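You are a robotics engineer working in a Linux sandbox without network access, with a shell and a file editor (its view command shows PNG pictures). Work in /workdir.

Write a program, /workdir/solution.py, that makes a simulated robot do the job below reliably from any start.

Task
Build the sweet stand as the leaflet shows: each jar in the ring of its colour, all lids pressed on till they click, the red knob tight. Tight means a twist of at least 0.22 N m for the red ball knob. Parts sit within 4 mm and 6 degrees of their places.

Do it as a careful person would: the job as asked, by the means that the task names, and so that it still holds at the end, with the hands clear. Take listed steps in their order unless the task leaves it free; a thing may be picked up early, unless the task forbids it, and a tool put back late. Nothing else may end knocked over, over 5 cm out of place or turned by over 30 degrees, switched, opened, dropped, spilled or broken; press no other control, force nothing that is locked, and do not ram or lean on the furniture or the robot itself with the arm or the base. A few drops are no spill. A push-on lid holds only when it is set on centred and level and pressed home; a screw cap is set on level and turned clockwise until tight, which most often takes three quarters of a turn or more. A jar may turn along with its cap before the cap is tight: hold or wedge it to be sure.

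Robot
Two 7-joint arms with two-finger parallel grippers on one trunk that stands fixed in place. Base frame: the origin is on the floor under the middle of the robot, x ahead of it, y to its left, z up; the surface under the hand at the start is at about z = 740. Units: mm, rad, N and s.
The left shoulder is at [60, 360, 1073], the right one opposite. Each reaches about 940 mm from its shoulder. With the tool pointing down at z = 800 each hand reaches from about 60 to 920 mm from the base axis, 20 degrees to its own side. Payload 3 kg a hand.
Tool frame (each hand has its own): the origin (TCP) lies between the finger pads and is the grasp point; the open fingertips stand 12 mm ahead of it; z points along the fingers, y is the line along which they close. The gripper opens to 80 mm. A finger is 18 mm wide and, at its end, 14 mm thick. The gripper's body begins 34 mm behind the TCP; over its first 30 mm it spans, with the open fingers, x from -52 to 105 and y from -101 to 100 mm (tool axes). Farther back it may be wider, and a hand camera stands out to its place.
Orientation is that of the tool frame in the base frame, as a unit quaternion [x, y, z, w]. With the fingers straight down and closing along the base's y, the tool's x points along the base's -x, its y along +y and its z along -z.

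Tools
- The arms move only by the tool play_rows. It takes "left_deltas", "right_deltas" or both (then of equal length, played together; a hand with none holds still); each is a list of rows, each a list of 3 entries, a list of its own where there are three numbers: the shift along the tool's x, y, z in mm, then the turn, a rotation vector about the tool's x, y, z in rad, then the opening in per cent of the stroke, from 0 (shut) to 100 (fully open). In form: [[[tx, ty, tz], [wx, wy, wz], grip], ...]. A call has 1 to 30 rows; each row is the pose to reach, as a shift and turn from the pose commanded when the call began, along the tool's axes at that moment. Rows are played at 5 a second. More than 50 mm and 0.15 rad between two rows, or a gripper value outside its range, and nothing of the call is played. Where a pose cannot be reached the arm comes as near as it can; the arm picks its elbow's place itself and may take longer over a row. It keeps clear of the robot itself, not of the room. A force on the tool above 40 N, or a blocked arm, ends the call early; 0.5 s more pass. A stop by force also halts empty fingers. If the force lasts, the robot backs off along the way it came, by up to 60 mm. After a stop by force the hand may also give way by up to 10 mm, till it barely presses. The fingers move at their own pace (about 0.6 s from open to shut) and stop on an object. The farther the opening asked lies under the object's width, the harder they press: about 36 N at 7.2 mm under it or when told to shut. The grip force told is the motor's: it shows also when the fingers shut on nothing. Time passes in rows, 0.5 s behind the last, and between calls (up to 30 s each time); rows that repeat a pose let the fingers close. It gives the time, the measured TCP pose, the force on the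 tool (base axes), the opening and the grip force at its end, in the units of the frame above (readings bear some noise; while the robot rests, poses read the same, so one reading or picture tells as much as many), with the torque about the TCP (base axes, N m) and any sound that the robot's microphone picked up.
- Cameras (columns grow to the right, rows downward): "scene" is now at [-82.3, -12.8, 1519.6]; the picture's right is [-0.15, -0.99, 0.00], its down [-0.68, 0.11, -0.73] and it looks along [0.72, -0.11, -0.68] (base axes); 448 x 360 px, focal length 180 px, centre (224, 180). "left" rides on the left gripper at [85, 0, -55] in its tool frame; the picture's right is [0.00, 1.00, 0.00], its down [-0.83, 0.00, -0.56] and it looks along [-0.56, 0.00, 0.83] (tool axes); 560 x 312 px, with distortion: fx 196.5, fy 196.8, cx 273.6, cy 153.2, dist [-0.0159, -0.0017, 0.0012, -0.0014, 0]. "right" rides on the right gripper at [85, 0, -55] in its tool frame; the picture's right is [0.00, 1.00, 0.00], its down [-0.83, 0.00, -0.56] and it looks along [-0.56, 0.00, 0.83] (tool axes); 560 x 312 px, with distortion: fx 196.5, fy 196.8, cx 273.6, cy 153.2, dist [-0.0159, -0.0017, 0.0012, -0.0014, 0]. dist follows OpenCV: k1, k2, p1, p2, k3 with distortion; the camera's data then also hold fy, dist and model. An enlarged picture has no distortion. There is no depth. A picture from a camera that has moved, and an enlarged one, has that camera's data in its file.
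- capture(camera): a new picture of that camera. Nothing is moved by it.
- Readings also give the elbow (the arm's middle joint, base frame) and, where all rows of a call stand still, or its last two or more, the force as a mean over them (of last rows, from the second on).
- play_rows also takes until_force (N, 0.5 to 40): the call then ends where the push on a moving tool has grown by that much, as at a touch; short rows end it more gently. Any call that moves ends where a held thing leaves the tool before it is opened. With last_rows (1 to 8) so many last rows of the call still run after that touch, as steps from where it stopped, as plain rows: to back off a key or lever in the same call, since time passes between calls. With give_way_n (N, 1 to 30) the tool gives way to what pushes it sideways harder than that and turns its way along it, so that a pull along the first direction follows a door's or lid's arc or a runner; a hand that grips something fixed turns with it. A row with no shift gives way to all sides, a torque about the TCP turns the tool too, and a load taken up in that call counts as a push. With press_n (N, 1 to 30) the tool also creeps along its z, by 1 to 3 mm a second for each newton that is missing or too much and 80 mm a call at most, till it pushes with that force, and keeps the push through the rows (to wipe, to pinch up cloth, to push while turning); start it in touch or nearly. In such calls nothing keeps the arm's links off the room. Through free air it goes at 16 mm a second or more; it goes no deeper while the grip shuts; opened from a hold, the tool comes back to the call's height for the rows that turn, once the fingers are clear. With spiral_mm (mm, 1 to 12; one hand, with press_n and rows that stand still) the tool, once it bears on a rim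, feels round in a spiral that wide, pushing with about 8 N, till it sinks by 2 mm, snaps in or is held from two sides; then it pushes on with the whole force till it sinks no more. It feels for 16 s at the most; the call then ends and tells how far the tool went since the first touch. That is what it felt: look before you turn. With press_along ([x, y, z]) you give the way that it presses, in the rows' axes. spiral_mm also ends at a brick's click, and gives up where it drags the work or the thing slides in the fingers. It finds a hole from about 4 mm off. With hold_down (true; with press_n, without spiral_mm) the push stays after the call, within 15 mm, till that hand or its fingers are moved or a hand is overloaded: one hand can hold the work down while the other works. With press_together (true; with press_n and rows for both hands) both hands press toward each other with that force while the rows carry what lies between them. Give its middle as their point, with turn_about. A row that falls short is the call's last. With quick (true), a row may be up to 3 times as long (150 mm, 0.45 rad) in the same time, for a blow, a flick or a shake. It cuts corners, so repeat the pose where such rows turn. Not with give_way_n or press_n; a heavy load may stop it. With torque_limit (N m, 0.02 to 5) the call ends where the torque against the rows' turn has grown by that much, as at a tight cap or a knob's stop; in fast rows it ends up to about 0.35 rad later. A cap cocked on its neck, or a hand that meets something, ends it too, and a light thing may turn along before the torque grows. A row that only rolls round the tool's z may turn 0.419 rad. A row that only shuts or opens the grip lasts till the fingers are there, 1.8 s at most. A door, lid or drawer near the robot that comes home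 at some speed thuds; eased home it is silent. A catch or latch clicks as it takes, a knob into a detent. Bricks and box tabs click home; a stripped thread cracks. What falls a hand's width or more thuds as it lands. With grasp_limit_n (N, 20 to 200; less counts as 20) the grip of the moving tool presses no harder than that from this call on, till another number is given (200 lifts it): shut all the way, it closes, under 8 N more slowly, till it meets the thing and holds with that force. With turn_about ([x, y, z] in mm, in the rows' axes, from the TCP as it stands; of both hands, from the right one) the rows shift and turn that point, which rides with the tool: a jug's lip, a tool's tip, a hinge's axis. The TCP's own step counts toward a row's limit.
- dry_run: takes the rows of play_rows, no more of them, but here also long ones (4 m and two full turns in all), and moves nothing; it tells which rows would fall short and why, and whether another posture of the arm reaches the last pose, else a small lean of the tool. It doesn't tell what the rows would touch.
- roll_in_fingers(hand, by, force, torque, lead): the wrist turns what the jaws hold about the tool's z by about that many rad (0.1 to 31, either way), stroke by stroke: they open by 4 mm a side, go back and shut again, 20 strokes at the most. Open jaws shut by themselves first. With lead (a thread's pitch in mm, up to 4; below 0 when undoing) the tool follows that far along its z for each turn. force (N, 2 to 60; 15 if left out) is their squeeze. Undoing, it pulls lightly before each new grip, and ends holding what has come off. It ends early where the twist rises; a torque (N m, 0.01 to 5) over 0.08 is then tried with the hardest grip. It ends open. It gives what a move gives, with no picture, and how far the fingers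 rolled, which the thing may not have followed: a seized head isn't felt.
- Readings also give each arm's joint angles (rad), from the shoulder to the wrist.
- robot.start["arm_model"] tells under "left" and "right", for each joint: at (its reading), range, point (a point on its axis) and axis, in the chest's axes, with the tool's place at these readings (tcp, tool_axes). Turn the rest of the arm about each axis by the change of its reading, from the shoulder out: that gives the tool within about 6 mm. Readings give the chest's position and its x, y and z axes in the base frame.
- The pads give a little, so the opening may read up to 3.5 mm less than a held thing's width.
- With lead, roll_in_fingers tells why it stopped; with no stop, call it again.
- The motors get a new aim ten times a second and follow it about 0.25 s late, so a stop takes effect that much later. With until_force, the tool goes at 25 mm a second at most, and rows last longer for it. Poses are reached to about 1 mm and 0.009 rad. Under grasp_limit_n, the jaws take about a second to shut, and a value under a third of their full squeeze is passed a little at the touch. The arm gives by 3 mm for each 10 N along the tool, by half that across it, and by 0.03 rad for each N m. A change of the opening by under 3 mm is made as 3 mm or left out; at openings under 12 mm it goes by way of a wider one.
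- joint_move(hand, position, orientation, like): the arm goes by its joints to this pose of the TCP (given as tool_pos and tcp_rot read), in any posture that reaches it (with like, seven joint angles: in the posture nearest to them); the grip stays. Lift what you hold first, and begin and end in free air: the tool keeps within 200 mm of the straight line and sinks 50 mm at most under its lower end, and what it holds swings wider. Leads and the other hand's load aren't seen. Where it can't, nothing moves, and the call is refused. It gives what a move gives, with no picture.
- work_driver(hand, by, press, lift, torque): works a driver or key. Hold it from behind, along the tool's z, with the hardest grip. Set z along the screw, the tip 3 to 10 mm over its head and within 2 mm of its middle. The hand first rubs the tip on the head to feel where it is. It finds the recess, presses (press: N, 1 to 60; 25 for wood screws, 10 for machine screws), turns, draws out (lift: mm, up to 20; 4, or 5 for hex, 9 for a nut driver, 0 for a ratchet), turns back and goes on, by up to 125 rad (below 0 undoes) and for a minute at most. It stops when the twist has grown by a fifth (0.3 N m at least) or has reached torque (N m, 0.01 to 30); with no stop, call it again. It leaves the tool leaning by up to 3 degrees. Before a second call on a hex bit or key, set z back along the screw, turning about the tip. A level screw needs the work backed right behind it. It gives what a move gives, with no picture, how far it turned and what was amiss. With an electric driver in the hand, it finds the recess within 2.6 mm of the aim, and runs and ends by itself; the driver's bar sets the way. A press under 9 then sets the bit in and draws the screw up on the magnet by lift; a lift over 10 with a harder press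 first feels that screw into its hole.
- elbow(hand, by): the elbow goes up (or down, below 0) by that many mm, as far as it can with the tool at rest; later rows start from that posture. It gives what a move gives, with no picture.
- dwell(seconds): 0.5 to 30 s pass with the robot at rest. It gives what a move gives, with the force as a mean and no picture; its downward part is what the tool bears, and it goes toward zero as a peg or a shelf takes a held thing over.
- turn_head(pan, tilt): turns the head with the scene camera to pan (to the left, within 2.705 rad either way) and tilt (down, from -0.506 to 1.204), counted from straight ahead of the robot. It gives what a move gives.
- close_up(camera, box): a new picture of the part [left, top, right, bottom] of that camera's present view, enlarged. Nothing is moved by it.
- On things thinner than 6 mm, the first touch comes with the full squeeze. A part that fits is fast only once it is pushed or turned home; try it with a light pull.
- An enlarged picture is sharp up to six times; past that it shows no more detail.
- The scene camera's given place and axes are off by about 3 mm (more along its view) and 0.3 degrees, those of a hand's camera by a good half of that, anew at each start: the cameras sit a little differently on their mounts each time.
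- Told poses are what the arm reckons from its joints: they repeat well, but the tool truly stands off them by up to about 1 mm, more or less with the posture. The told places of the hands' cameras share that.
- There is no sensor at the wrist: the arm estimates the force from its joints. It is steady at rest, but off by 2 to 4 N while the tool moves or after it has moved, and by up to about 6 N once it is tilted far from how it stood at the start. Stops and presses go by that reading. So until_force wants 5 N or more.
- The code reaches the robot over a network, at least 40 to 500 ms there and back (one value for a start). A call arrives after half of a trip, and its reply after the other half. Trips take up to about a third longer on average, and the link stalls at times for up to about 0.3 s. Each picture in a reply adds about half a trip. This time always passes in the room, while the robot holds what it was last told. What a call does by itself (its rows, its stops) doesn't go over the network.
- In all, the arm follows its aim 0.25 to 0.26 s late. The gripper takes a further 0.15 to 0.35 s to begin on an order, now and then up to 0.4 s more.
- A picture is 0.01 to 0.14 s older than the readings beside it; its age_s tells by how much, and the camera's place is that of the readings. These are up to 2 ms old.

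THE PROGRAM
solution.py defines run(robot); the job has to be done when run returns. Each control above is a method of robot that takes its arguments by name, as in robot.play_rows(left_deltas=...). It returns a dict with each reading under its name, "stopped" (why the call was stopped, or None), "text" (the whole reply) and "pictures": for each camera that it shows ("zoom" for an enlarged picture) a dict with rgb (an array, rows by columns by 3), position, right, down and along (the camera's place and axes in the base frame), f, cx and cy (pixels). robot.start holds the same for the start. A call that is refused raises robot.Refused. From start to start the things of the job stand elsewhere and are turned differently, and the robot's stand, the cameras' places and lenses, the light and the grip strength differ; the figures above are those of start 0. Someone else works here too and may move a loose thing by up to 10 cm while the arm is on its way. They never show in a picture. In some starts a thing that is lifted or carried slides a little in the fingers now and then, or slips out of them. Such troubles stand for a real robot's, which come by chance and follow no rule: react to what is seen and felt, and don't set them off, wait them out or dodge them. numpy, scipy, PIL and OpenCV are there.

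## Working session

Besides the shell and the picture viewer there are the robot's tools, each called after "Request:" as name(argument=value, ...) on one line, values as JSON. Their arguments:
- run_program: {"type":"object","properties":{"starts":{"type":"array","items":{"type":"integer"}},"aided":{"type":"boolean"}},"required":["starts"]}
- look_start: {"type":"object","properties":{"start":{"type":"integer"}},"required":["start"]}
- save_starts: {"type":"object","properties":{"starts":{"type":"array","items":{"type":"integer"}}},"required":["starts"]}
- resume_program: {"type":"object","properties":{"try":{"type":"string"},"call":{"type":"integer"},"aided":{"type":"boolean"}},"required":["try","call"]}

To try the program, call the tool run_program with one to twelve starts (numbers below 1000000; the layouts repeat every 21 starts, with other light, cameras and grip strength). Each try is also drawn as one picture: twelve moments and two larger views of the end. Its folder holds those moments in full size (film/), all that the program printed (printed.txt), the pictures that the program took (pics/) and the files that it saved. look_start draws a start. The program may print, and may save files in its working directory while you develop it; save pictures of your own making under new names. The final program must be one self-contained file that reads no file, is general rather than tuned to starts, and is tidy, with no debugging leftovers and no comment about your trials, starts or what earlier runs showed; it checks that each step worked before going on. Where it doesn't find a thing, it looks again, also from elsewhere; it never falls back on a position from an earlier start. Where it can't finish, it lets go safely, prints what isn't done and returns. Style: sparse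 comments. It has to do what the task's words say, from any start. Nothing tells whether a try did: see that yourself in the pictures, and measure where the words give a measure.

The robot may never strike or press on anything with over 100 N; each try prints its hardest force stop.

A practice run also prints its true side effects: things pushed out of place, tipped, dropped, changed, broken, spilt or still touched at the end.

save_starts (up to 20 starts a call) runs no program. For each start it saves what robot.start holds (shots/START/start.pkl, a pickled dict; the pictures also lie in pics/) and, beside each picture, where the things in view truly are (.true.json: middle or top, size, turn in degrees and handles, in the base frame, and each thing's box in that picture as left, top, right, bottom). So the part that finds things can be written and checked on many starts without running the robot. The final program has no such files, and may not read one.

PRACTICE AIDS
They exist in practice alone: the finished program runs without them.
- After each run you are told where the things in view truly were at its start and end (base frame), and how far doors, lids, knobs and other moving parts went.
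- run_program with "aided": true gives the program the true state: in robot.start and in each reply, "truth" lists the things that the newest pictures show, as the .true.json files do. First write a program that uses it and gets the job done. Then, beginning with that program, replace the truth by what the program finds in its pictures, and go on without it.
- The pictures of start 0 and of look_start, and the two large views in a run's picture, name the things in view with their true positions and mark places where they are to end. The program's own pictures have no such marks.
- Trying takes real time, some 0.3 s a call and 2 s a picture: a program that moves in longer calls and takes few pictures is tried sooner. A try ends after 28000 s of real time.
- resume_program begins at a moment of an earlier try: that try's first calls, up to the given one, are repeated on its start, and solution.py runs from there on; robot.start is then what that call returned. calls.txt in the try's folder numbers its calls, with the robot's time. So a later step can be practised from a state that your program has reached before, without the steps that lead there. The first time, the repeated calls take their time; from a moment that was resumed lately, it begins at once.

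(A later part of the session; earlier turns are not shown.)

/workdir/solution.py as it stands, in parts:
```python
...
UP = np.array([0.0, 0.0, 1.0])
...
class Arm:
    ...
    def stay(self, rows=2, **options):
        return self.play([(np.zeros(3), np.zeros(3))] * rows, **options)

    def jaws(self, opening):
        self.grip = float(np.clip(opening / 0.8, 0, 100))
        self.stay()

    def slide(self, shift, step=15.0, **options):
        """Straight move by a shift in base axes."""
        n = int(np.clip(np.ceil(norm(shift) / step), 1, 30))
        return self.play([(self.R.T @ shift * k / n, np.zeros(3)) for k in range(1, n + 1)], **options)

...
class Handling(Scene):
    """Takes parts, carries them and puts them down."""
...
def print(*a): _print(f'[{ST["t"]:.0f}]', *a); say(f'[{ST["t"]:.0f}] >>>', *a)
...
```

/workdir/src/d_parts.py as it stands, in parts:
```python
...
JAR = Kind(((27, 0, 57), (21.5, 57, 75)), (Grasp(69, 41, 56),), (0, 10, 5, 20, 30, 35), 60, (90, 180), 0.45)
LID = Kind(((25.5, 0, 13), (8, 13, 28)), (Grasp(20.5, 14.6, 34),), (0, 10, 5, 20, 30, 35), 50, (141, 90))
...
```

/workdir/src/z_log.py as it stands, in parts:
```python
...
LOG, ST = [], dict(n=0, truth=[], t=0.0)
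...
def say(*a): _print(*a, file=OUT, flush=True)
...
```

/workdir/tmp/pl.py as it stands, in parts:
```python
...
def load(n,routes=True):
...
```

```bash
cd /workdir; sed -i 's/if st: say(.    ! STOP., ST\[.t.\], st,/if st and "as much as was asked" not in st: say("    ! STOP", ST["t"], st,/' src/z_log.py; grep -n "STOP" src/z_log.py | cut -c1-150; grep -v STOP runs/025_start38/log.txt | sed -n '/long sleeve/,/short sleeve DONE/p' | grep -v "lid\|jar" | head -40 | cut -c1-200; for s in 20 29 38; do grep "locate rod\|locate short\|locate upper\|locate long" runs/025_start$s/log.txt | cut -c1-150; echo; done
```

```text
45:    if st and "as much as was asked" not in st: say("    ! STOP", ST["t"], st, reply[self.side + '_tool_pos'], reply[self.side + '_wrist_force'], [
  [468] plan ('long sleeve', [824.0, 226.0, 744.0], None) cpu 0.4
  [474] plan ('long sleeve', [620.0, 0.0, 744.0], (113, (55, 150), (55, 100))) cpu 1.5
  [474] plan ('long sleeve', [824.0, 226.0, 744.0], (113, (0, -15), (0, -35))) cpu 0.4
    #69 locate long sleeve share 0.84 moved [-0.6  0.6 -0.4] tilt 0.0 err [-0.7 -0.5 -0.4] prior [-0.1 -1.1  0. ]
    #70 locate long sleeve share 0.78 moved [-0.2  0.1 -0.5] tilt 0.0 err [-0.9 -0.4 -0.5] prior [-0.7 -0.5  0. ]
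  [499] take ('left', 'long sleeve', 19.4) cpu 0.3
    #71 check_hold long sleeve share 0.66 moved [-0.1 -0.  -0.3] tilt 0.5 err [-0.7  0.3 -0.1] prior [-0.6  0.4  0.2]
    #71 check_hold long sleeve share 0.58 moved [ 0.8 -0.7  2.3] tilt 0.5 err [ 0.2 -0.3 -1.5] prior [-0.6  0.4 -3.8]
    #71 check_hold long sleeve share 0.49 moved [ 0.2 -0.3 -0.6] tilt 0.7 err [-0.4  0.1 -8.4] prior [-0.6  0.4 -7.8]
    #71 check_hold long sleeve share 0.40 moved [ 0.3 -0.4  0.5] tilt 0.5 err [ -0.3  -0.  -11.3] prior [ -0.6   0.4 -11.8]
    #71 check_hold long sleeve share 0.42 moved [ 0.5 -0.5  0.4] tilt 0.6 err [ -0.1  -0.1 -15.4] prior [ -0.6   0.4 -15.8]
    #71 check_hold long sleeve share 0.46 moved [ 1.1 -0.9 -0.6] tilt 1.3 err [  0.5  -0.6 -20.4] prior [ -0.6   0.4 -19.8]
  [505] sink 732 11.9 force [0.7 0.2 0.6] cpu 0.0
  [509] relay ('long sleeve', 0, True, array([620.6,   0.6, 744.1])) cpu 5.0
  [513] plan ('long sleeve', [621.0, 1.0, 744.0], (113, (55, 150), (55, 100))) cpu 1.5
    #72 locate long sleeve share 0.88 moved [ 1.2 -1.6 -0.1] tilt 0.0 err [ 0.7 -1.1 -0. ] prior [-0.4  0.6  0.1]
    #73 locate long sleeve share 0.79 moved [ 0.4  0.3 -0.3] tilt 0.0 err [ 1.1 -0.7 -0.2] prior [ 0.7 -1.1  0.1]
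    #74 locate long sleeve share 0.92 moved [-0.1  0.  -0.7] tilt 0.0 err [ 1.  -0.7 -0.6] prior [ 1.1 -0.7  0.1]
  [540] take ('right', 'long sleeve', 19.0) cpu 0.4
    #75 check_hold long sleeve share 0.95 moved [-0.2  0.6 -1.1] tilt 0.0 err [ 0.1 -0.5 -0.9] prior [ 0.3 -1.2  0.2]
    #76 check_hold long sleeve share 0.94 moved [-0.1  0.  -0.3] tilt 0.0 err [ 0.4 -1.4 -0.9] prior [ 0.5 -1.4 -0.6]
  [549] sink 987 0.1 force [-1.5 -0.4 -2.9] cpu 0.0
  [560] sink 792 -0.3 force [-0.2  1.  -1.9] cpu 0.0
  [564] sink 766 9.0 force [-0.8  1.2 -1.6] cpu 0.0
    #77 locate long sleeve share 0.58 moved [-0.5  1.3 -0. ] tilt 0.0 err [-0.6  0.1 -0. ] prior [-0.1 -1.3  0. ]
  [574] thread long sleeve DONE cpu 7.8
    #78 locate rod share 0.84 moved [-0.4  0.9  0. ] tilt 0.0 err [-0.5 -0.4  0. ] prior [-0.1 -1.3  0. ]
  [576] plan ('upper tier', [769.0, -561.0, 744.0], (25, (-45, -100), (-45, -95))) cpu 2.3
    #79 locate upper tier share 0.85 moved [ 0.8  0.5 -1.2] tilt 0.0 err [ 0.1 -1.5 -1.2] prior [-0.6 -2.1  0. ] yaw 0.7
    #80 locate upper tier share 0.78 moved [-0.3  0.  -1.3] tilt 0.0 err [-0.2 -1.5 -1.3] prior [ 0.1 -1.5  0. ] yaw 0.7
  [598] take ('right', 'upper tier', 23.6) cpu 0.4
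    #81 check_hold upper tier share 0.80 moved [ 0.1  0.3 -1.4] tilt 0.4 err [-0.  -1.  -1.1] prior [-0.2 -1.3  0.3] yaw 0.6
    #82 check_hold upper tier share 0.83 moved [ 0.1  0.  -0.3] tilt 0.9 err [ 0.3 -1.8 -0.7] prior [ 0.1 -1.8 -0.5] yaw 0.3
  [606] sink 987 12.4 force [ 0.2  0.4 -1.2] cpu 0.0
    #83 check_hold upper tier share 0.81 moved [ 0.1  0.  -0.1] tilt 1.0 err [ 0.5 -1.7 -0.8] prior [ 0.4 -1.7 -0.7] yaw 0.2
  [612] sink 987 12.2 force [ 0.2 -0.3 -0.5] cpu 0.0
    #84 check_hold upper tier share 0.83 moved [ 0.1  0.  -0.1] tilt 0.8 err [ 0.2 -1.9 -1.1] prior [ 0.1 -1.9 -1. ] yaw 0.1
  [618] sink 987 20.0 force [-0.6  0.3  0. ] cpu 0.0
    #85 check_hold upper tier share 0.81 moved [ 0. -0.  0.] tilt 0.4 err [ 0.6 -1.2 -0.9] prior [ 0.6 -1.2 -0.9] yaw 0.1
  [623] sink 987 20.2 force [-0.1  1.4 -1.6] cpu 0.0
    #66 locate rod share 0.91 moved [ 0.6 -0.1  0.2] tilt 0.0 err [ 0.3 -0.7  0.2] prior [-0.3 -0.7  0. ]
    #67 locate long sleeve share 0.74 moved [ 0.8  0.9 -0.3] tilt 0.0 err [ 0.3 -0.3 -0.3] prior [-0.5 -1.2  0. ]
    #68 locate long sleeve share 0.71 moved [ 0.5 -0.1 -0.3] tilt 0.0 err [ 0.8 -0.5 -0.3] prior [ 0.3 -0.3  0. ]
    #70 locate long sleeve share 0.92 moved [-0.7  0.3 -0.1] tilt 0.0 err [ 1.1 -0.5 -0. ] prior [ 1.8 -0.8  0.1]
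    #71 locate long sleeve share 0.80 moved [-0.   0.7 -0.3] tilt 0.0 err [ 1.1  0.2 -0.3] prior [ 1.1 -0.5  0.1]
    #72 locate long sleeve share 0.83 moved [-0.  -0.1 -0.3] tilt 0.0 err [ 1.1  0.1 -0.3] prior [1.1 0.2 0.1]
    #75 locate long sleeve share 0.92 moved [ 0.4 -0.7  0.2] tilt 0.0 err [ 0.7 -0.4  0.2] prior [0.3 0.3 0. ]
    #76 locate rod share 0.87 moved [ 0.  -0.2  0.1] tilt 0.0 err [ 0.3 -0.9  0.1] prior [ 0.3 -0.7  0. ]
    #77 locate upper tier share 0.80 moved [-0.4  0.5 -0.3] tilt 0.0 err [-0.5 -0.9 -0.3] prior [-0.1 -1.4  0. ] yaw -0.3
    #78 locate upper tier share 0.73 moved [ 0.1  0.4 -0.4] tilt 0.0 err [-0.4 -0.5 -0.4] prior [-0.5 -0.9  0. ] yaw -0.2
    #81 locate upper tier share 0.81 moved [-0.2  0.2 -0.1] tilt 0.0 err [ 1.1 -0.7 -0.1] prior [ 1.3 -0.9  0. ] yaw 0.2
    #82 locate short sleeve share 0.88 moved [0.4 1.5 0. ] tilt 0.0 err [ 1.1 -0.2  0. ] prior [ 0.7 -1.7  0. ]
    #83 locate short sleeve share 0.87 moved [0.8 0.1 0.2] tilt 0.0 err [ 1.9 -0.1  0.2] prior [ 1.1 -0.2  0. ]
    #84 locate rod share 0.96 moved [0.7 0.5 0.1] tilt 0.0 err [ 1.  -0.4  0.1] prior [ 0.3 -0.9  0. ]
    #85 locate rod share 0.73 moved [-0.5  0.1 -0.6] tilt 0.0 err [ 0.5 -0.3 -0.6] prior [ 1.  -0.4  0. ]
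    #86 locate short sleeve share 0.82 moved [-0.5 -0.   0.2] tilt 0.0 err [-0.  -1.3  0.2] prior [ 0.5 -1.3  0. ]
    #89 locate short sleeve share 0.90 moved [ 0.   0.4 -0. ] tilt 0.0 err [-0.  -0.8 -0. ] prior [-0.  -1.3  0. ]
    #90 locate short sleeve share 0.79 moved [-0.  -0.1 -0.3] tilt 0.0 err [-0.  -0.9 -0.3] prior [-0.  -0.8  0. ]
    #98 locate upper tier share 0.80 moved [-0.5  0.2 -0.2] tilt 0.0 err [ 0.6 -0.5 -0.2] prior [ 1.1 -0.7  0. ] yaw -0.0
    #99 locate upper tier share 0.85 moved [ 0.1 -0.2 -0.3] tilt 0.0 err [ 0.6 -0.7 -0.3] prior [ 0.6 -0.5  0. ] yaw -0.0
    #106 locate upper tier share 0.88 moved [ 1.2 -0.   0. ] tilt 0.0 err [ 1.8 -0.7  0. ] prior [ 0.6 -0.7  0. ] yaw -0.1
    #107 locate upper tier share 0.77 moved [ 0.1 -0.2 -0.3] tilt 0.0 err [ 1.9 -0.9 -0.3] prior [ 1.8 -0.7  0. ] yaw -0.3
    #111 locate upper tier share 0.90 moved [-1.2  0.4 -0.1] tilt 0.0 err [ 0.6 -0.5 -0.1] prior [ 1.9 -0.9  0. ] yaw 0.1
    #112 locate upper tier share 0.85 moved [ 0.2  0.1 -0.2] tilt 0.0 err [ 0.9 -0.4 -0.2] prior [ 0.6 -0.5  0. ] yaw 0.0

    #74 locate rod share 0.85 moved [-0.1 -0.5  0.1] tilt 0.0 err [ 0.1 -0.9  0.1] prior [ 0.1 -0.4  0. ]
    #75 locate long sleeve share 0.92 moved [ 0.8  1.3 -0. ] tilt 0.0 err [-0.1  0.5 -0. ] prior [-0.9 -0.8  0. ]
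    #76 locate long sleeve share 0.76 moved [ 0.3 -0.3 -0.2] tilt 0.0 err [ 0.2  0.2 -0.2] prior [-0.1  0.5  0. ]
    #78 locate long sleeve share 0.97 moved [-1.2  0.3 -0.1] tilt 0.0 err [ 0.8 -0.8  0. ] prior [ 2.  -1.   0.1]
    #79 locate long sleeve share 0.83 moved [0.2 0.2 0.1] tilt 0.0 err [ 1.  -0.6  0.2] prior [ 0.8 -0.8  0.1]
    #80 locate long sleeve share 0.88 moved [-0.4 -0.3 -0.6] tilt 0.0 err [ 0.6 -0.9 -0.5] prior [ 1.  -0.6  0.1]
    #83 locate long sleeve share 0.44 moved [ 0.6  0.5 -0. ] tilt 0.0 err [-0.3 -0.3 -0. ] prior [-0.9 -0.9  0. ]
    #96 locate rod share 0.84 moved [-0.4  0.2 -0. ] tilt 0.0 err [-0.3 -0.7 -0. ] prior [ 0.1 -0.9  0. ]
    #97 locate upper tier share 0.86 moved [ 1.5 -0.7 -1.1] tilt 0.0 err [-0.2  0.4 -1.1] prior [-1.7  1.   0. ] yaw -0.3
    #98 locate upper tier share 0.82 moved [ 0.2 -0.1 -1.2] tilt 0.0 err [-0.1  0.3 -1.2] prior [-0.2  0.4  0. ] yaw -0.4
    #101 locate upper tier share 0.88 moved [-0.1  0.8 -0.7] tilt 0.0 err [-0.4  1.1 -0.7] prior [-0.3  0.3  0. ] yaw -0.3
    #102 locate short sleeve share 0.92 moved [ 0.9  1.5 -0.1] tilt 0.0 err [ 0.5  0.8 -0.1] prior [-0.3 -0.7  0. ]
    #103 locate short sleeve share 0.70 moved [ 1.4 -0.4 -0.5] tilt 0.0 err [ 2.   0.4 -0.5] prior [0.5 0.8 0. ]
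    #105 locate short sleeve share 0.84 moved [-2.4  0.2 -0.1] tilt 0.0 err [-0.1 -0.  -0.1] prior [ 2.3 -0.2  0. ]
    #106 locate short sleeve share 0.95 moved [-0.  -0.7 -0.3] tilt 0.0 err [-0.2 -0.7 -0.3] prior [-0.1 -0.   0. ]
    #107 locate rod share 0.46 moved [ 0.3 -0.2  0. ] tilt 0.0 err [-0.  -0.9  0. ] prior [-0.3 -0.7  0. ]
    #108 locate rod share 0.60 moved [ 0.1 -0.1 -0. ] tilt 0.0 err [ 0.1 -1.  -0. ] prior [-0.  -0.9  0. ]
    #109 locate short sleeve share 0.87 moved [-0.   0.5  0.3] tilt 0.0 err [0.  0.5 0.3] prior [0.1 0.  0. ]
    #112 locate short sleeve share 0.90 moved [ 0.1 -0.5  0.1] tilt 0.0 err [0.1 0.  0.1] prior [0.  0.5 0. ]
    #113 locate short sleeve share 0.95 moved [-0.   0.1 -0.5] tilt 0.0 err [ 0.1  0.1 -0.5] prior [0.1 0.  0. ]
    #118 locate upper tier share 0.91 moved [ 0.5 -1.  -0.3] tilt 0.0 err [ 0.1  0.2 -0.3] prior [-0.4  1.1  0. ] yaw -0.3
    #119 locate upper tier share 0.95 moved [-0.2 -0.2 -1. ] tilt 0.0 err [-0.1 -0.1 -1. ] prior [0.1 0.2 0. ] yaw -0.2
    #126 locate upper tier share 0.91 moved [ 0.2 -0.2 -0.5] tilt 0.0 err [ 0.1 -0.2 -0.5] prior [-0.1 -0.1  0. ] yaw -0.6
    #127 locate upper tier share 0.78 moved [ 0.  -0.4 -0.6] tilt 0.0 err [ 0.1 -0.7 -0.6] prior [ 0.1 -0.2  0. ] yaw -0.6
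    #131 locate upper tier share 0.79 moved [ 0.2  0.9 -0.3] tilt 0.0 err [ 0.3  0.2 -0.3] prior [ 0.1 -0.7  0. ] yaw -0.7
    #132 locate upper tier share 0.76 moved [ 0.1 -0.1 -0.6] tilt 0.0 err [ 0.4  0.1 -0.6] prior [0.3 0.2 0. ] yaw -0.9

    #68 locate rod share 0.71 moved [ 0.1 -0.4  0.1] tilt 0.0 err [-0.1 -1.3  0.1] prior [-0.2 -0.9  0. ]
    #69 locate long sleeve share 0.84 moved [-0.6  0.6 -0.4] tilt 0.0 err [-0.7 -0.5 -0.4] prior [-0.1 -1.1  0. ]
    #70 locate long sleeve share 0.78 moved [-0.2  0.1 -0.5] tilt 0.0 err [-0.9 -0.4 -0.5] prior [-0.7 -0.5  0. ]
    #72 locate long sleeve share 0.88 moved [ 1.2 -1.6 -0.1] tilt 0.0 err [ 0.7 -1.1 -0. ] prior [-0.4  0.6  0.1]
    #73 locate long sleeve share 0.79 moved [ 0.4  0.3 -0.3] tilt 0.0 err [ 1.1 -0.7 -0.2] prior [ 0.7 -1.1  0.1]
    #74 locate long sleeve share 0.92 moved [-0.1  0.  -0.7] tilt 0.0 err [ 1.  -0.7 -0.6] prior [ 1.1 -0.7  0.1]
    #77 locate long sleeve share 0.58 moved [-0.5  1.3 -0. ] tilt 0.0 err [-0.6  0.1 -0. ] prior [-0.1 -1.3  0. ]
    #78 locate rod share 0.84 moved [-0.4  0.9  0. ] tilt 0.0 err [-0.5 -0.4  0. ] prior [-0.1 -1.3  0. ]
    #79 locate upper tier share 0.85 moved [ 0.8  0.5 -1.2] tilt 0.0 err [ 0.1 -1.5 -1.2] prior [-0.6 -2.1  0. ] yaw 0.7
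    #80 locate upper tier share 0.78 moved [-0.3  0.  -1.3] tilt 0.0 err [-0.2 -1.5 -1.3] prior [ 0.1 -1.5  0. ] yaw 0.7
    #89 locate upper tier share 0.88 moved [ 1.3 -1.2 -0.8] tilt 0.0 err [ 0.8 -1.5 -0.8] prior [-0.5 -0.4  0. ] yaw 0.1
    #99 locate upper tier share 0.90 moved [ 0.3  0.2 -1.6] tilt 0.0 err [ 1.1 -1.4 -1.6] prior [ 0.8 -1.5  0. ] yaw 0.4
    #100 locate upper tier share 0.82 moved [-0.3  0.2 -1.6] tilt 0.0 err [ 0.8 -1.2 -1.6] prior [ 1.1 -1.4  0. ] yaw 0.4
    #103 locate upper tier share 0.87 moved [ 0.7 -0.7 -0.9] tilt 0.0 err [ 0.2 -1.  -0.9] prior [-0.5 -0.4  0. ] yaw 0.2
    #104 locate short sleeve share 0.83 moved [-0.2  1.6 -0.1] tilt 0.0 err [-0.2  0.1 -0.1] prior [-0.  -1.5  0. ]
    #105 locate short sleeve share 0.75 moved [ 0.8 -0.7 -1. ] tilt 0.0 err [ 0.6 -0.6 -1. ] prior [-0.2  0.1  0. ]
    #107 locate short sleeve share 0.88 moved [-0.5 -1.  -0.2] tilt 0.0 err [-0.2 -0.7  0. ] prior [0.3 0.3 0.2]
    #108 locate short sleeve share 0.91 moved [-0.2 -0.2 -0.4] tilt 0.0 err [-0.4 -0.9 -0.2] prior [-0.2 -0.7  0.2]
    #109 locate rod share 0.75 moved [ 0.7 -0.3  0.2] tilt 0.0 err [ 0.2 -0.7  0.2] prior [-0.5 -0.4  0. ]
    #110 locate rod share 0.99 moved [-0.1 -0.1  0. ] tilt 0.0 err [ 0.1 -0.8  0. ] prior [ 0.2 -0.7  0. ]
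    #111 locate short sleeve share 0.89 moved [-0.7 -0.5  0.2] tilt 0.0 err [-0.6 -1.3  0.2] prior [ 0.1 -0.8  0. ]
    #117 locate short sleeve share 0.81 moved [-0.1  0.3  0. ] tilt 0.0 err [-0.7 -1.   0. ] prior [-0.6 -1.3  0. ]
    #118 locate short sleeve share 0.80 moved [-0.3 -0.2 -0.5] tilt 0.0 err [-1.  -1.2 -0.5] prior [-0.7 -1.   0. ]
    #123 locate upper tier share 0.88 moved [-0.2  0.3 -0.6] tilt 0.0 err [-0.  -0.8 -0.6] prior [ 0.2 -1.   0. ] yaw 0.4
    #124 locate upper tier share 0.82 moved [-0.1 -0.2 -0.8] tilt 0.0 err [-0.2 -1.  -0.8] prior [-0.  -0.8  0. ] yaw 0.3
    #131 locate upper tier share 0.88 moved [-0.  -0.4 -0.3] tilt 0.0 err [-0.2 -1.4 -0.3] prior [-0.2 -1.   0. ] yaw -0.1
    #132 locate upper tier share 0.79 moved [ 0.2  0.4 -0.6] tilt 0.0 err [-0.  -1.  -0.6] prior [-0.2 -1.4  0. ] yaw -0.1
    #136 locate upper tier share 0.77 moved [-0.1  0.4 -0.3] tilt 0.0 err [-0.1 -0.6 -0.3] prior [-0. -1.  0.] yaw -0.3
    #137 locate upper tier share 0.72 moved [ 0.3 -0.1 -0.4] tilt 0.0 err [ 0.2 -0.7 -0.4] prior [-0.1 -0.6  0. ] yaw -0.4
```

```bash
cd /workdir; cp runs/022_start20/solution.py solution.py; cat >> solution.py <<'E'

import traceback
_read = Arm.read
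def read(self, reply):
    st = reply.get('stopped')
    if st and 'as much as was asked' not in st and 'twist' not in st:
        print(reply['time'], st, reply[self.side + '_tool_pos'], reply[self.side + '_wrist_force'], self.held and self.held.name, [f.name for f in traceback.extract_stack()[-8:-2]])
    return _read(self, reply)
Arm.read = read
E
```

```text
(no output)
```

Request:
run_program(starts=[20], aided=true)

```text
start 20: the program ran to its end; ended at 1275 s after 635 calls; force stops 2, the hardest at 40 N; side effects: none; picture: runs/026_start20/film.png
truly, at the start (base frame, mm): sweet stand base middle [786.0, -209.0, 874.0], turned -92.0 degrees; red sweet jar middle [783.0, 147.0, 781.0], turned 10.0 degrees; yellow sweet jar middle [656.0, 69.0, 781.0], turned 26.0 degrees; green sweet jar middle [766.0, -7.0, 781.0], turned 13.0 degrees; blue sweet jar middle [637.0, 174.0, 781.0], turned 76.0 degrees; orange sweet jar middle [656.0, -7.0, 781.0], turned 88.0 degrees; pink sweet jar middle [766.0, 69.0, 781.0], turned -175.0 degrees; purple sweet jar middle [870.0, 156.0, 781.0], turned -146.0 degrees; white sweet jar middle [767.0, 221.0, 781.0], turned 175.0 degrees; long spacer sleeve middle [876.0, 221.0, 806.0], turned 0.0 degrees; short spacer sleeve middle [696.0, 156.0, 774.0], turned 155.0 degrees; upper tier middle [822.0, -569.0, 764.0], turned -88.0 degrees; jar lid middle [634.0, -404.0, 758.0], turned 2.0 degrees; jar lid middle [621.0, -287.0, 754.0], turned 164.0 degrees; jar lid middle [798.0, -430.0, 758.0], turned 54.0 degrees; jar lid middle [880.0, -415.0, 758.0], turned 32.0 degrees
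truly, at the end (base frame, mm): sweet stand base middle [786.0, -209.0, 874.0], turned -92.0 degrees; red sweet jar middle [711.0, -207.0, 813.0], turned -25.0 degrees; yellow sweet jar middle [762.0, -281.0, 813.0], turned 19.0 degrees; green sweet jar middle [847.0, -255.0, 813.0], turned 42.0 degrees; blue sweet jar middle [850.0, -167.0, 813.0], turned -29.0 degrees; orange sweet jar middle [766.0, -136.0, 813.0], turned 1.0 degrees; pink sweet jar middle [759.0, -253.0, 943.0], turned -144.0 degrees; purple sweet jar middle [838.0, -211.0, 943.0], turned -179.0 degrees; white sweet jar middle [763.0, -164.0, 943.0], turned 69.0 degrees; long spacer sleeve middle [787.0, -209.0, 838.0], turned 20.0 degrees; short spacer sleeve middle [786.0, -209.0, 971.0], turned 89.0 degrees; upper tier middle [786.0, -209.0, 921.0], turned -92.0 degrees; jar lid middle [763.0, -164.0, 986.0], turned -53.0 degrees; jar lid middle [759.0, -253.0, 986.0], turned -147.0 degrees; jar lid middle [847.0, -255.0, 856.0], turned 169.0 degrees; jar lid middle [850.0, -167.0, 856.0], turned -2.0 degrees
setback: the yellow jar is not where it was
setback: no way to fetch the knob
992.5 stopped in row 2 (left hand): the force on the tool passed its limit at 40 N (the readings are from after the stop); the commanded pose is now the measured one [868.2, 155.9, 822.5] [-1.6, 0.0, 2.4] None ['move_closer', 'relay', 'take', 'jaws', 'stay', 'play']
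1026.2 stopped in row 1 (right hand): the force on the tool passed its limit at 40 N (the readings are from after the stop); the commanded pose is now the measured one [680.0, 18.1, 821.2] [-0.5, 1.1, 0.8] None ['seat_jar', 'fetch', 'take', 'jaws', 'stay', 'play']
The stand is built.
```

```bash
cd /workdir; ./build.sh log; diff <(sed -n '/def reach_round/,/def check_hold/p' tmp/src_v4/f_job.py) <(sed -n '/def reach_round/,/def check_hold/p' src/f_job.py); diff <(sed -n '/^class Grasp/,/^LID = /p' tmp/src_v4/d_parts.py) <(sed -n '/^class Grasp/,/^LID = /p' src/d_parts.py); awk '$2>975 && $2<1035' runs/026_start20/calls.txt | tr '\n' ';'; ls runs/026_start20/pics | wc -l; grep -h "plan ('purple" runs/025_start*/log.txt
```

```text
 1752 11360 87929 solution.py
28c28
<         grasp, height, take, put = plan
---
>         grasp, height, take, put, _ = plan
16c16
<     rests: tuple = ()  # how it may lie after a fall: tilt, and height of its foot
---
>     rests: tuple = ()  # tilts at which it may lie after a fall
20,21c20,21
< JAR = Kind(((27, 0, 57), (21.5, 57, 75)), (Grasp(69, 41, 56),), (0, 10, 5, 20, 30, 35), 60, ((90, 27),), 0.45)
< LID = Kind(((25.5, 0, 13), (8, 13, 28)), (Grasp(20.5, 14.6, 34),), (0, 10, 5, 20, 30, 35), 50, ((141, 26), (90, 25)))
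---
> JAR = Kind(((27, 0, 57), (21.5, 57, 75)), (Grasp(69, 41, 56),), (0, 10, 5, 20, 30, 35), 60, (90, 180), 0.45)
> LID = Kind(((25.5, 0, 13), (8, 13, 28)), (Grasp(20.5, 14.6, 34),), (0, 10, 5, 20, 30, 35), 50, (141, 90))
462 982.2 s play_rows;463 984.4 s joint_move;464 986.5 s joint_move;465 986.7 s close_up;466 988.0 s joint_move;467 988.2 s close_up;468 989.2 s joint_move;469 991.2 s play_rows;470 992.5 s play_rows;471 995.0 s play_rows;472 997.0 s joint_move;473 998.3 s joint_move;474 998.5 s close_up;475 999.8 s joint_move;476 1004.4 s play_rows;477 1005.9 s play_rows;478 1008.4 s play_rows;479 1010.2 s joint_move;480 1012.0 s joint_move;481 1016.6 s play_rows;482 1018.5 s joint_move;483 1020.3 s joint_move;484 1020.5 s close_up;485 1021.8 s joint_move;486 1022.0 s close_up;487 1023.0 s joint_move;488 1024.9 s play_rows;489 1026.2 s play_rows;490 1028.9 s play_rows;491 1031.4 s joint_move;492 1032.8 s joint_move;493 1034.0 s joint_move;494 1034.2 s close_up;284
  [950] plan ('purple jar', [870.0, 154.0, 744.0], None) cpu 1.2
  [956] plan ('purple jar', [680.0, 20.0, 744.0], (69, (5, 30), (5, 20))) cpu 3.1
  [956] plan ('purple jar', [870.0, 154.0, 744.0], (69, (20, -5), (20, -25))) cpu 1.1
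  [998] plan ('purple jar', [680.0, 21.0, 744.0], (69, (5, 35), (5, 20))) cpu 3.0
  [970] plan ('purple jar', [668.0, 162.0, 744.0], (69, (5, 75), (5, 25))) cpu 2.5
  [1092] plan ('purple jar', [630.0, 181.0, 744.0], (69, (10, 85), (10, -20))) cpu 2.6
```

```bash
cd /workdir; grep -h -A1 "take ('.*jar'" runs/025_start*/log.txt | grep check_hold | cut -c1-140 | head -40; grep -h "take ('.*jar'" runs/025_start*/log.txt | sed 's/.*jar., //; s/).*//' | tr '\n' ' '
```

```text
    #14 check_hold green jar share 0.84 moved [-0.1 -0.1 -1.5] tilt 0.0 err [-0.2 -1.5  0.7] prior [-0.1 -1.4  2.2] truetilt 1
    #19 check_hold yellow jar share 0.81 moved [-0.2 -0.1 -1.4] tilt 0.6 err [-0.6 -1.1  1.4] prior [-0.4 -1.   2.8]
    #24 check_hold red jar share 0.77 moved [-1.1 -0.3 -2.3] tilt 0.0 err [-0.3 -1.1  0.8] prior [ 0.8 -0.8  3.1] truetilt 1
    #29 check_hold orange jar share 0.89 moved [-0.4 -0.3 -1. ] tilt 0.7 err [ 0.8 -0.3  0.3] prior [ 1.3 -0.1  1.3]
    #32 check_hold pink jar share 0.77 moved [-0.8  0.4 -0.8] tilt 0.5 err [ 0.  -0.   1.7] prior [ 0.8 -0.5  2.5]
    #38 check_hold blue jar share 0.80 moved [-0.2  0.4 -0.9] tilt 0.0 err [-0.  -0.   1.7] prior [ 0.2 -0.5  2.5] truetilt 1
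    #43 check_hold orange jar share 0.82 moved [-0.2 -0.1 -1. ] tilt 0.0 err [ 0.7 -0.8  0.6] prior [ 0.9 -0.7  1.6]
    #95 check_hold purple jar share 0.76 moved [-0.4  0.2 -1.6] tilt 0.0 err [0.6 0.3 0.1] prior [0.9 0.2 1.7]
    #98 check_hold purple jar share 0.86 moved [ 0.1 -0.  -0.5] tilt 0.7 err [-0.5 -0.8  1. ] prior [-0.5 -0.8  1.5]
    #103 check_hold white jar share 0.68 moved [-1.6  0.8 -1. ] tilt 0.0 err [0.3 0.4 1.1] prior [ 1.9 -0.5  2.1]
    #106 check_hold white jar share 0.69 moved [-0.3  0.3 -1. ] tilt 0.2 err [0.2 0.8 2.4] prior [0.5 0.6 3.4] truetilt 1
    #111 check_hold pink jar share 0.59 moved [-1.2 -1.3 -2.6] tilt 0.0 err [-1.2 -1.9  1.4] prior [ 0.  -0.6  4. ] truetilt 1
    #14 check_hold green jar share 0.69 moved [-0.1 -0.2 -1.2] tilt 0.4 err [ 0.4 -1.   1.6] prior [ 0.5 -0.9  2.8] truetilt 1
    #19 check_hold yellow jar share 0.82 moved [-0.4 -0.3 -1.1] tilt 0.3 err [ 0.3 -0.1  0.1] prior [0.7 0.2 1.2]
    #24 check_hold red jar share 0.66 moved [-0.7 -0.2 -2. ] tilt 0.0 err [-0.5 -0.7  0.7] prior [ 0.2 -0.5  2.7]
    #29 check_hold pink jar share 0.74 moved [-0.2  0.6 -0. ] tilt 0.0 err [0.5 1.  2. ] prior [0.7 0.5 2. ]
    #35 check_hold blue jar share 0.68 moved [-0.2  0.2 -1.1] tilt 0.0 err [-0.5  1.3  0.9] prior [-0.3  1.   2. ]
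    #40 check_hold orange jar share 0.87 moved [-0.1 -0.1 -1.3] tilt 0.0 err [-0.1  0.   0.7] prior [-0.1  0.1  2. ]
    #118 check_hold purple jar share 0.88 moved [-1.3 -0.6 -2.3] tilt 0.7 err [-0.4 -0.4  0.5] prior [1.  0.2 2.8]
    #123 check_hold white jar share 0.70 moved [-0.8  0.7 -0.6] tilt 0.3 err [-0.2  0.5  1.2] prior [ 0.6 -0.2  1.9]
    #126 check_hold white jar share 0.78 moved [-0.2  0.2 -0.6] tilt 0.0 err [-0.2  1.   0.1] prior [-0.   0.9  0.7]
    #131 check_hold pink jar share 0.72 moved [-0.2 -0.1 -1.3] tilt 0.5 err [-0.9 -1.1  1.1] prior [-0.7 -0.9  2.4] truetilt 1
    #14 check_hold green jar share 0.80 moved [ 0.1  0.5 -2.2] tilt 0.0 err [-0.8 -2.5  0.8] prior [-0.9 -2.9  2.9]
    #30 check_hold yellow jar share 0.86 moved [-0.2 -0.2 -1.7] tilt 0.5 err [-0.8 -0.7  0.9] prior [-0.6 -0.5  2.5]
    #35 check_hold red jar share 0.82 moved [-1.1 -0.6 -1.7] tilt 0.4 err [-1.  -0.8  0.3] prior [ 0.  -0.3  2. ]
    #40 check_hold blue jar share 0.71 moved [-0.2  0.2 -0.8] tilt 0.6 err [-0.7 -0.4  0.4] prior [-0.5 -0.7  1.2]
    #45 check_hold orange jar share 0.85 moved [-0.4 -1.  -1.5] tilt 0.3 err [-0.2 -1.4  0.3] prior [ 0.2 -0.4  1.8]
    #123 check_hold purple jar share 0.29 moved [-0.3  0.1 -0.4] tilt 0.0 err [-2.6  0.5  9.5] prior [-2.2  0.4  9.9] truetilt 2
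    #128 check_hold white jar share 0.77 moved [-0.4  0.3 -1. ] tilt 0.0 err [-1.1  1.2  0.8] prior [-0.7  0.8  1.8]
    #131 check_hold white jar share 0.71 moved [-0.4  0.4 -0.9] tilt 0.0 err [-0.6 -0.1 -0.1] prior [-0.2 -0.5  0.8]
    #136 check_hold pink jar share 0.67 moved [-0.6 -0.6 -1.9] tilt 0.5 err [-0.4 -1.4  0.4] prior [ 0.2 -0.7  2.3] truetilt 1
41.1 41.1 40.8 40.8 40.8 40.8 40.8 41.1 41.1 41.1 40.8 41.1 40.9 40.9 40.9 41.4 40.9 41.2 40.7 41.4 41.4 40.9 40.7 41.0 41.4 41.4 40.7 40.7 41.0 41.4 41.0 
```

```bash
cd /workdir; sed -i 's/(Grasp(69, 41, 56),)/(Grasp(70.5, 41, 56),)/' src/d_parts.py; cat > src/z_drop.py <<'E'

DROP = dict(rng=None, at=None, done=set(), p=0.22)
def drop(arm):
    DROP['at'] = None; part = arm.held; say(f'[{ST["t"]:.0f}] INJECT drop', part.name, arm.side, part.pos)
    arm.held = None; arm.jaws(arm.opening + 16); arm.held = part; arm.grip = 0.0; arm.stay(5)
_take, _back, _swing = Handling.take, Arm.back_out, Arm.swing
def take(self, arm, part, plan):
    if DROP['rng'] is None: DROP['rng'] = np.random.default_rng(int(self.robot.start['pictures']['scene']['rgb'].sum()))
    g = DROP['rng']; DROP['at'] = None
    if part not in DROP['done'] and g.random() < DROP['p'] * (0.7 if part.kind is LID else 1 if part.kind is JAR else 1.5):
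        DROP['at'] = ('lift', g.uniform(25, 90)) if g.random() < 0.55 else ('carry', g.uniform(0.05, 0.5)); DROP['done'].add(part)
    try: return _take(self, arm, part, plan)
    finally: DROP['at'] = None
def back_out(self):
    if self.held and DROP['at'] and DROP['at'][0] == 'lift':
        self.slide(DROP['at'][1] * UP, 10); drop(self)
    return _back(self)
def swing(self, q, halvings=2):
    if self.held and DROP['at'] and DROP['at'][0] == 'carry':
        f = DROP['at'][1]; DROP['at'] = None; _swing(self, self.q + f * (q - self.q)); drop(self)
    return _swing(self, q, halvings)
Handling.take, Arm.back_out, Arm.swing = take, back_out, swing
E
cat > build.sh <<'E'
#!/bin/sh
cd /workdir
cat src/[a-f]_*.py > solution.py
[ -n "$1" ] && cat src/z_log.py >> solution.py
[ "$1" = drop ] && cat src/z_drop.py >> solution.py
python3 -c "import ast;ast.parse(open('/workdir/solution.py').read())" && wc solution.py
E
./build.sh drop; python3 -c "
import pickle;s=pickle.load(open('/workdir/shots/3/start.pkl','rb'));print(s['pictures'].keys())"
```

```text
 1774 11520 89236 solution.py
dict_keys(['scene', 'right', 'left'])
```

Request:
run_program(starts=[63,67,72,77], aided=true)

```text
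start 63: the program ran to its end; ended at 2451 s after 1301 calls; force stops 1, the hardest at 40 N; side effects: none; picture: runs/027_start63/film.png
truly, at the start (base frame, mm): sweet stand base middle [752.0, -142.0, 874.0], turned -90.0 degrees; red sweet jar middle [712.0, 181.0, 781.0], turned 108.0 degrees; yellow sweet jar middle [603.0, 104.0, 781.0], turned 27.0 degrees; green sweet jar middle [713.0, 29.0, 781.0], turned 13.0 degrees; blue sweet jar middle [601.0, 256.0, 781.0], turned 13.0 degrees; orange sweet jar middle [603.0, 28.0, 781.0], turned 89.0 degrees; pink sweet jar middle [713.0, 105.0, 781.0], turned -174.0 degrees; purple sweet jar middle [602.0, 180.0, 781.0], turned -112.0 degrees; white sweet jar middle [711.0, 257.0, 781.0], turned 176.0 degrees; long spacer sleeve middle [821.0, 258.0, 806.0], turned 0.0 degrees; short spacer sleeve middle [801.0, 138.0, 774.0], turned -143.0 degrees; upper tier middle [759.0, -513.0, 764.0], turned -90.0 degrees; jar lid middle [596.0, -193.0, 754.0], turned 94.0 degrees; jar lid middle [597.0, -339.0, 758.0], turned -96.0 degrees; jar lid middle [737.0, -342.0, 758.0], turned 0.0 degrees; jar lid middle [825.0, -385.0, 758.0], turned -86.0 degrees
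truly, at the end (base frame, mm): sweet stand base middle [752.0, -142.0, 874.0], turned -90.0 degrees; red sweet jar middle [677.0, -142.0, 813.0], turned 73.0 degrees; yellow sweet jar middle [730.0, -214.0, 813.0], turned -102.0 degrees; green sweet jar middle [815.0, -187.0, 813.0], turned 48.0 degrees; blue sweet jar middle [815.0, -97.0, 813.0], turned -128.0 degrees; orange sweet jar middle [730.0, -69.0, 813.0], turned 121.0 degrees; pink sweet jar middle [726.0, -185.0, 943.0], turned 173.0 degrees; purple sweet jar middle [806.0, -141.0, 943.0], turned 164.0 degrees; white sweet jar middle [727.0, -97.0, 943.0], turned 54.0 degrees; long spacer sleeve middle [752.0, -143.0, 838.0], turned -64.0 degrees; short spacer sleeve middle [752.0, -142.0, 971.0], turned 170.0 degrees; upper tier middle [752.0, -141.0, 921.0], turned -90.0 degrees; jar lid middle [730.0, -69.0, 856.0], turned 53.0 degrees; jar lid middle [806.0, -141.0, 986.0], turned -71.0 degrees; jar lid middle [730.0, -214.0, 856.0], turned -141.0 degrees; jar lid middle [815.0, -187.0, 856.0], turned -76.0 degrees
[52] ['stopped in row 2 (right hand): the force on the tool passed its limit at 40 N (the readings are from after the stop); the commanded pose is now the measured one']
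[58] setback: the green jar slipped out
[164] setback: the yellow jar slipped out
[263] setback: the purple jar slipped out
[546] setback: the orange jar slipped out
[833] setback: the lid slipped out
[1272] setback: the upper tier slipped out
[1548] setback: the knob slipped out
[1877] setback: the purple jar slipped out
[2042] setback: the white jar slipped out
[2181] setback: the pink jar slipped out
[2286] setback: the lid slipped out
[2451] The stand is built.
[2451] cpu 443

start 67: the program ran to its end; ended at 1342 s after 627 calls; force stops 0; side effects: none; picture: runs/027_start67/film.png
truly, at the start (base frame, mm): sweet stand base middle [767.0, -153.0, 874.0], turned -90.0 degrees; red sweet jar middle [730.0, 197.0, 781.0], turned 109.0 degrees; yellow sweet jar middle [623.0, 118.0, 781.0], turned 28.0 degrees; green sweet jar middle [827.0, 188.0, 781.0], turned 58.0 degrees; blue sweet jar middle [618.0, 270.0, 781.0], turned 14.0 degrees; orange sweet jar middle [625.0, 42.0, 781.0], turned 90.0 degrees; pink sweet jar middle [746.0, 63.0, 781.0], turned -73.0 degrees; purple sweet jar middle [620.0, 194.0, 781.0], turned -111.0 degrees; white sweet jar middle [728.0, 273.0, 781.0], turned 177.0 degrees; long spacer sleeve middle [838.0, 277.0, 806.0], turned 2.0 degrees; short spacer sleeve middle [843.0, 125.0, 774.0], turned 2.0 degrees; upper tier middle [771.0, -507.0, 764.0], turned -88.0 degrees; jar lid middle [583.0, -343.0, 758.0], turned 2.0 degrees; jar lid middle [663.0, -340.0, 758.0], turned 2.0 degrees; jar lid middle [743.0, -337.0, 758.0], turned 2.0 degrees; jar lid middle [823.0, -334.0, 758.0], turned 2.0 degrees
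truly, at the end (base frame, mm): sweet stand base middle [767.0, -153.0, 874.0], turned -90.0 degrees; red sweet jar middle [693.0, -153.0, 813.0], turned 80.0 degrees; yellow sweet jar middle [745.0, -224.0, 813.0], turned 3.0 degrees; green sweet jar middle [830.0, -197.0, 814.0], turned 96.0 degrees; blue sweet jar middle [830.0, -108.0, 814.0], turned -116.0 degrees; orange sweet jar middle [745.0, -80.0, 814.0], turned 120.0 degrees; pink sweet jar middle [746.0, 63.0, 781.0], turned -73.0 degrees; purple sweet jar middle [620.0, 194.0, 781.0], turned -111.0 degrees; white sweet jar middle [728.0, 273.0, 781.0], turned 177.0 degrees; long spacer sleeve middle [767.0, -153.0, 838.0], turned -45.0 degrees; short spacer sleeve middle [620.0, -102.0, 750.0], turned -3.0 degrees; upper tier middle [768.0, -153.0, 921.0], turned -90.0 degrees; jar lid middle [583.0, -343.0, 758.0], turned 2.0 degrees; jar lid middle [830.0, -108.0, 856.0], turned -11.0 degrees; jar lid middle [745.0, -224.0, 856.0], turned -8.0 degrees; jar lid middle [830.0, -197.0, 856.0], turned 32.0 degrees
[415] setback: the lid slipped out
[590] ['heard: thud']
[592] setback: the long sleeve slipped out
[900] setback: the short sleeve slipped out
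[966] setback: no way to fetch the short sleeve
[1062] setback: no way to fetch the short sleeve
[1158] setback: no way to fetch the short sleeve
[1258] setback: no way to fetch the short sleeve
[1342] setback: no way to fetch the short sleeve
[1342] Not done: the short sleeve is not on the rod; the knob is not on the rod; the knob is not tight; the purple jar is not in its ring; the white jar is not in its ring; the pink jar is not in its ring; the purple jar is not closed; the white jar is not closed; the pink jar is not closed
[1342] cpu 400

start 72: the program ran to its end; ended at 687 s after 358 calls; force stops 0; side effects: none; picture: runs/027_start72/film.png
truly, at the start (base frame, mm): sweet stand base middle [763.0, -138.0, 874.0], turned -87.0 degrees; red sweet jar middle [719.0, 218.0, 781.0], turned 107.0 degrees; yellow sweet jar middle [629.0, 110.0, 781.0], turned 92.0 degrees; green sweet jar middle [719.0, 66.0, 781.0], turned 13.0 degrees; blue sweet jar middle [609.0, 294.0, 781.0], turned 12.0 degrees; orange sweet jar middle [585.0, -129.0, 777.0], turned -100.0 degrees; pink sweet jar middle [719.0, 142.0, 781.0], turned -175.0 degrees; purple sweet jar middle [609.0, 218.0, 781.0], turned -112.0 degrees; white sweet jar middle [719.0, 294.0, 781.0], turned 175.0 degrees; long spacer sleeve middle [829.0, 293.0, 806.0], turned 0.0 degrees; short spacer sleeve middle [825.0, 90.0, 774.0], turned 0.0 degrees; upper tier middle [788.0, -500.0, 764.0], turned -85.0 degrees; jar lid middle [593.0, -345.0, 758.0], turned 5.0 degrees; jar lid middle [672.0, -338.0, 758.0], turned 5.0 degrees; jar lid middle [753.0, -349.0, 758.0], turned -107.0 degrees; jar lid middle [832.0, -325.0, 758.0], turned 5.0 degrees
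truly, at the end (base frame, mm): sweet stand base middle [763.0, -138.0, 874.0], turned -87.0 degrees; red sweet jar middle [687.0, -142.0, 814.0], turned 72.0 degrees; yellow sweet jar middle [743.0, -211.0, 814.0], turned 82.0 degrees; green sweet jar middle [827.0, -179.0, 814.0], turned 52.0 degrees; blue sweet jar middle [622.0, -86.0, 766.0], turned 17.0 degrees; orange sweet jar middle [735.0, -67.0, 814.0], turned -56.0 degrees; pink sweet jar middle [719.0, 142.0, 781.0], turned -175.0 degrees; purple sweet jar middle [609.0, 218.0, 781.0], turned -112.0 degrees; white sweet jar middle [719.0, 294.0, 781.0], turned 175.0 degrees; long spacer sleeve middle [829.0, 293.0, 806.0], turned 0.0 degrees; short spacer sleeve middle [825.0, 90.0, 774.0], turned 0.0 degrees; upper tier middle [788.0, -500.0, 764.0], turned -85.0 degrees; jar lid middle [593.0, -345.0, 758.0], turned 5.0 degrees; jar lid middle [672.0, -338.0, 758.0], turned 5.0 degrees; jar lid middle [753.0, -349.0, 758.0], turned -107.0 degrees; jar lid middle [832.0, -325.0, 758.0], turned 5.0 degrees
[216] setback: the blue jar slipped out
[274] setback: no way to fetch the blue jar
[372] setback: no way to fetch the blue jar
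[436] setback: no way to fetch the blue jar
[500] setback: no way to fetch the blue jar
[563] setback: no way to fetch the blue jar
[626] setback: no way to fetch the blue jar
[687] setback: no way to fetch the blue jar
[687] Not done: the blue jar is not in its ring; the green jar is not closed; the yellow jar is not closed; the red jar is not closed; the blue jar is not closed; the orange jar is not closed; the long sleeve is not on the rod; the upper tier is not on the rod; the short sleeve is not on the rod; the knob is not on the rod; the knob is not tight; the purple jar is not in its ring; the white jar is not in its ring; the pink jar is not in its ring; the purple jar is not closed; the white jar is not closed; the pink jar is not closed
[687] cpu 162

start 77: the program ran to its end; ended at 1701 s after 910 calls; force stops 0; side effects: none; picture: runs/027_start77/film.png
truly, at the start (base frame, mm): sweet stand base middle [725.0, -195.0, 874.0], turned -88.0 degrees; red sweet jar middle [721.0, 139.0, 781.0], turned 103.0 degrees; yellow sweet jar middle [606.0, 71.0, 781.0], turned 22.0 degrees; green sweet jar middle [710.0, -13.0, 781.0], turned 9.0 degrees; blue sweet jar middle [617.0, 223.0, 781.0], turned 8.0 degrees; orange sweet jar middle [601.0, -5.0, 781.0], turned 84.0 degrees; pink sweet jar middle [716.0, 63.0, 781.0], turned -179.0 degrees; purple sweet jar middle [612.0, 147.0, 781.0], turned -116.0 degrees; white sweet jar middle [727.0, 215.0, 781.0], turned 171.0 degrees; long spacer sleeve middle [836.0, 207.0, 806.0], turned -4.0 degrees; short spacer sleeve middle [842.0, 120.0, 774.0], turned 140.0 degrees; upper tier middle [758.0, -566.0, 764.0], turned -90.0 degrees; jar lid middle [554.0, -244.0, 754.0],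 turned -42.0 degrees; jar lid middle [655.0, -395.0, 758.0], turned 0.0 degrees; jar lid middle [721.0, -386.0, 758.0], turned 85.0 degrees; jar lid middle [815.0, -394.0, 758.0], turned 0.0 degrees
truly, at the end (base frame, mm): sweet stand base middle [725.0, -195.0, 874.0], turned -88.0 degrees; red sweet jar middle [651.0, -197.0, 813.0], turned 101.0 degrees; yellow sweet jar middle [705.0, -269.0, 813.0], turned 2.0 degrees; green sweet jar middle [790.0, -238.0, 813.0], turned 54.0 degrees; blue sweet jar middle [787.0, -149.0, 813.0], turned 173.0 degrees; orange sweet jar middle [700.0, -124.0, 813.0], turned 24.0 degrees; pink sweet jar middle [702.0, -241.0, 943.0], turned -168.0 degrees; purple sweet jar middle [778.0, -195.0, 943.0], turned 178.0 degrees; white sweet jar middle [700.0, -152.0, 943.0], turned 87.0 degrees; long spacer sleeve middle [725.0, -196.0, 838.0], turned -56.0 degrees; short spacer sleeve middle [725.0, -195.0, 971.0], turned 108.0 degrees; upper tier middle [726.0, -196.0, 921.0], turned -88.0 degrees; jar lid middle [702.0, -241.0, 986.0], turned -22.0 degrees; jar lid middle [787.0, -149.0, 856.0], turned -90.0 degrees; jar lid middle [705.0, -269.0, 856.0], turned 80.0 degrees; jar lid middle [790.0, -238.0, 856.0], turned 10.0 degrees
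[125] setback: the red jar is not where it was
[474] setback: the long sleeve slipped out
[666] setback: the upper tier slipped out
[1132] setback: the purple jar slipped out
[1247] setback: the white jar slipped out
[1439] ['heard: thud']
[1441] setback: the lid slipped out
[1608] setback: the lid slipped out
[1701] The stand is built.
[1701] cpu 149
```

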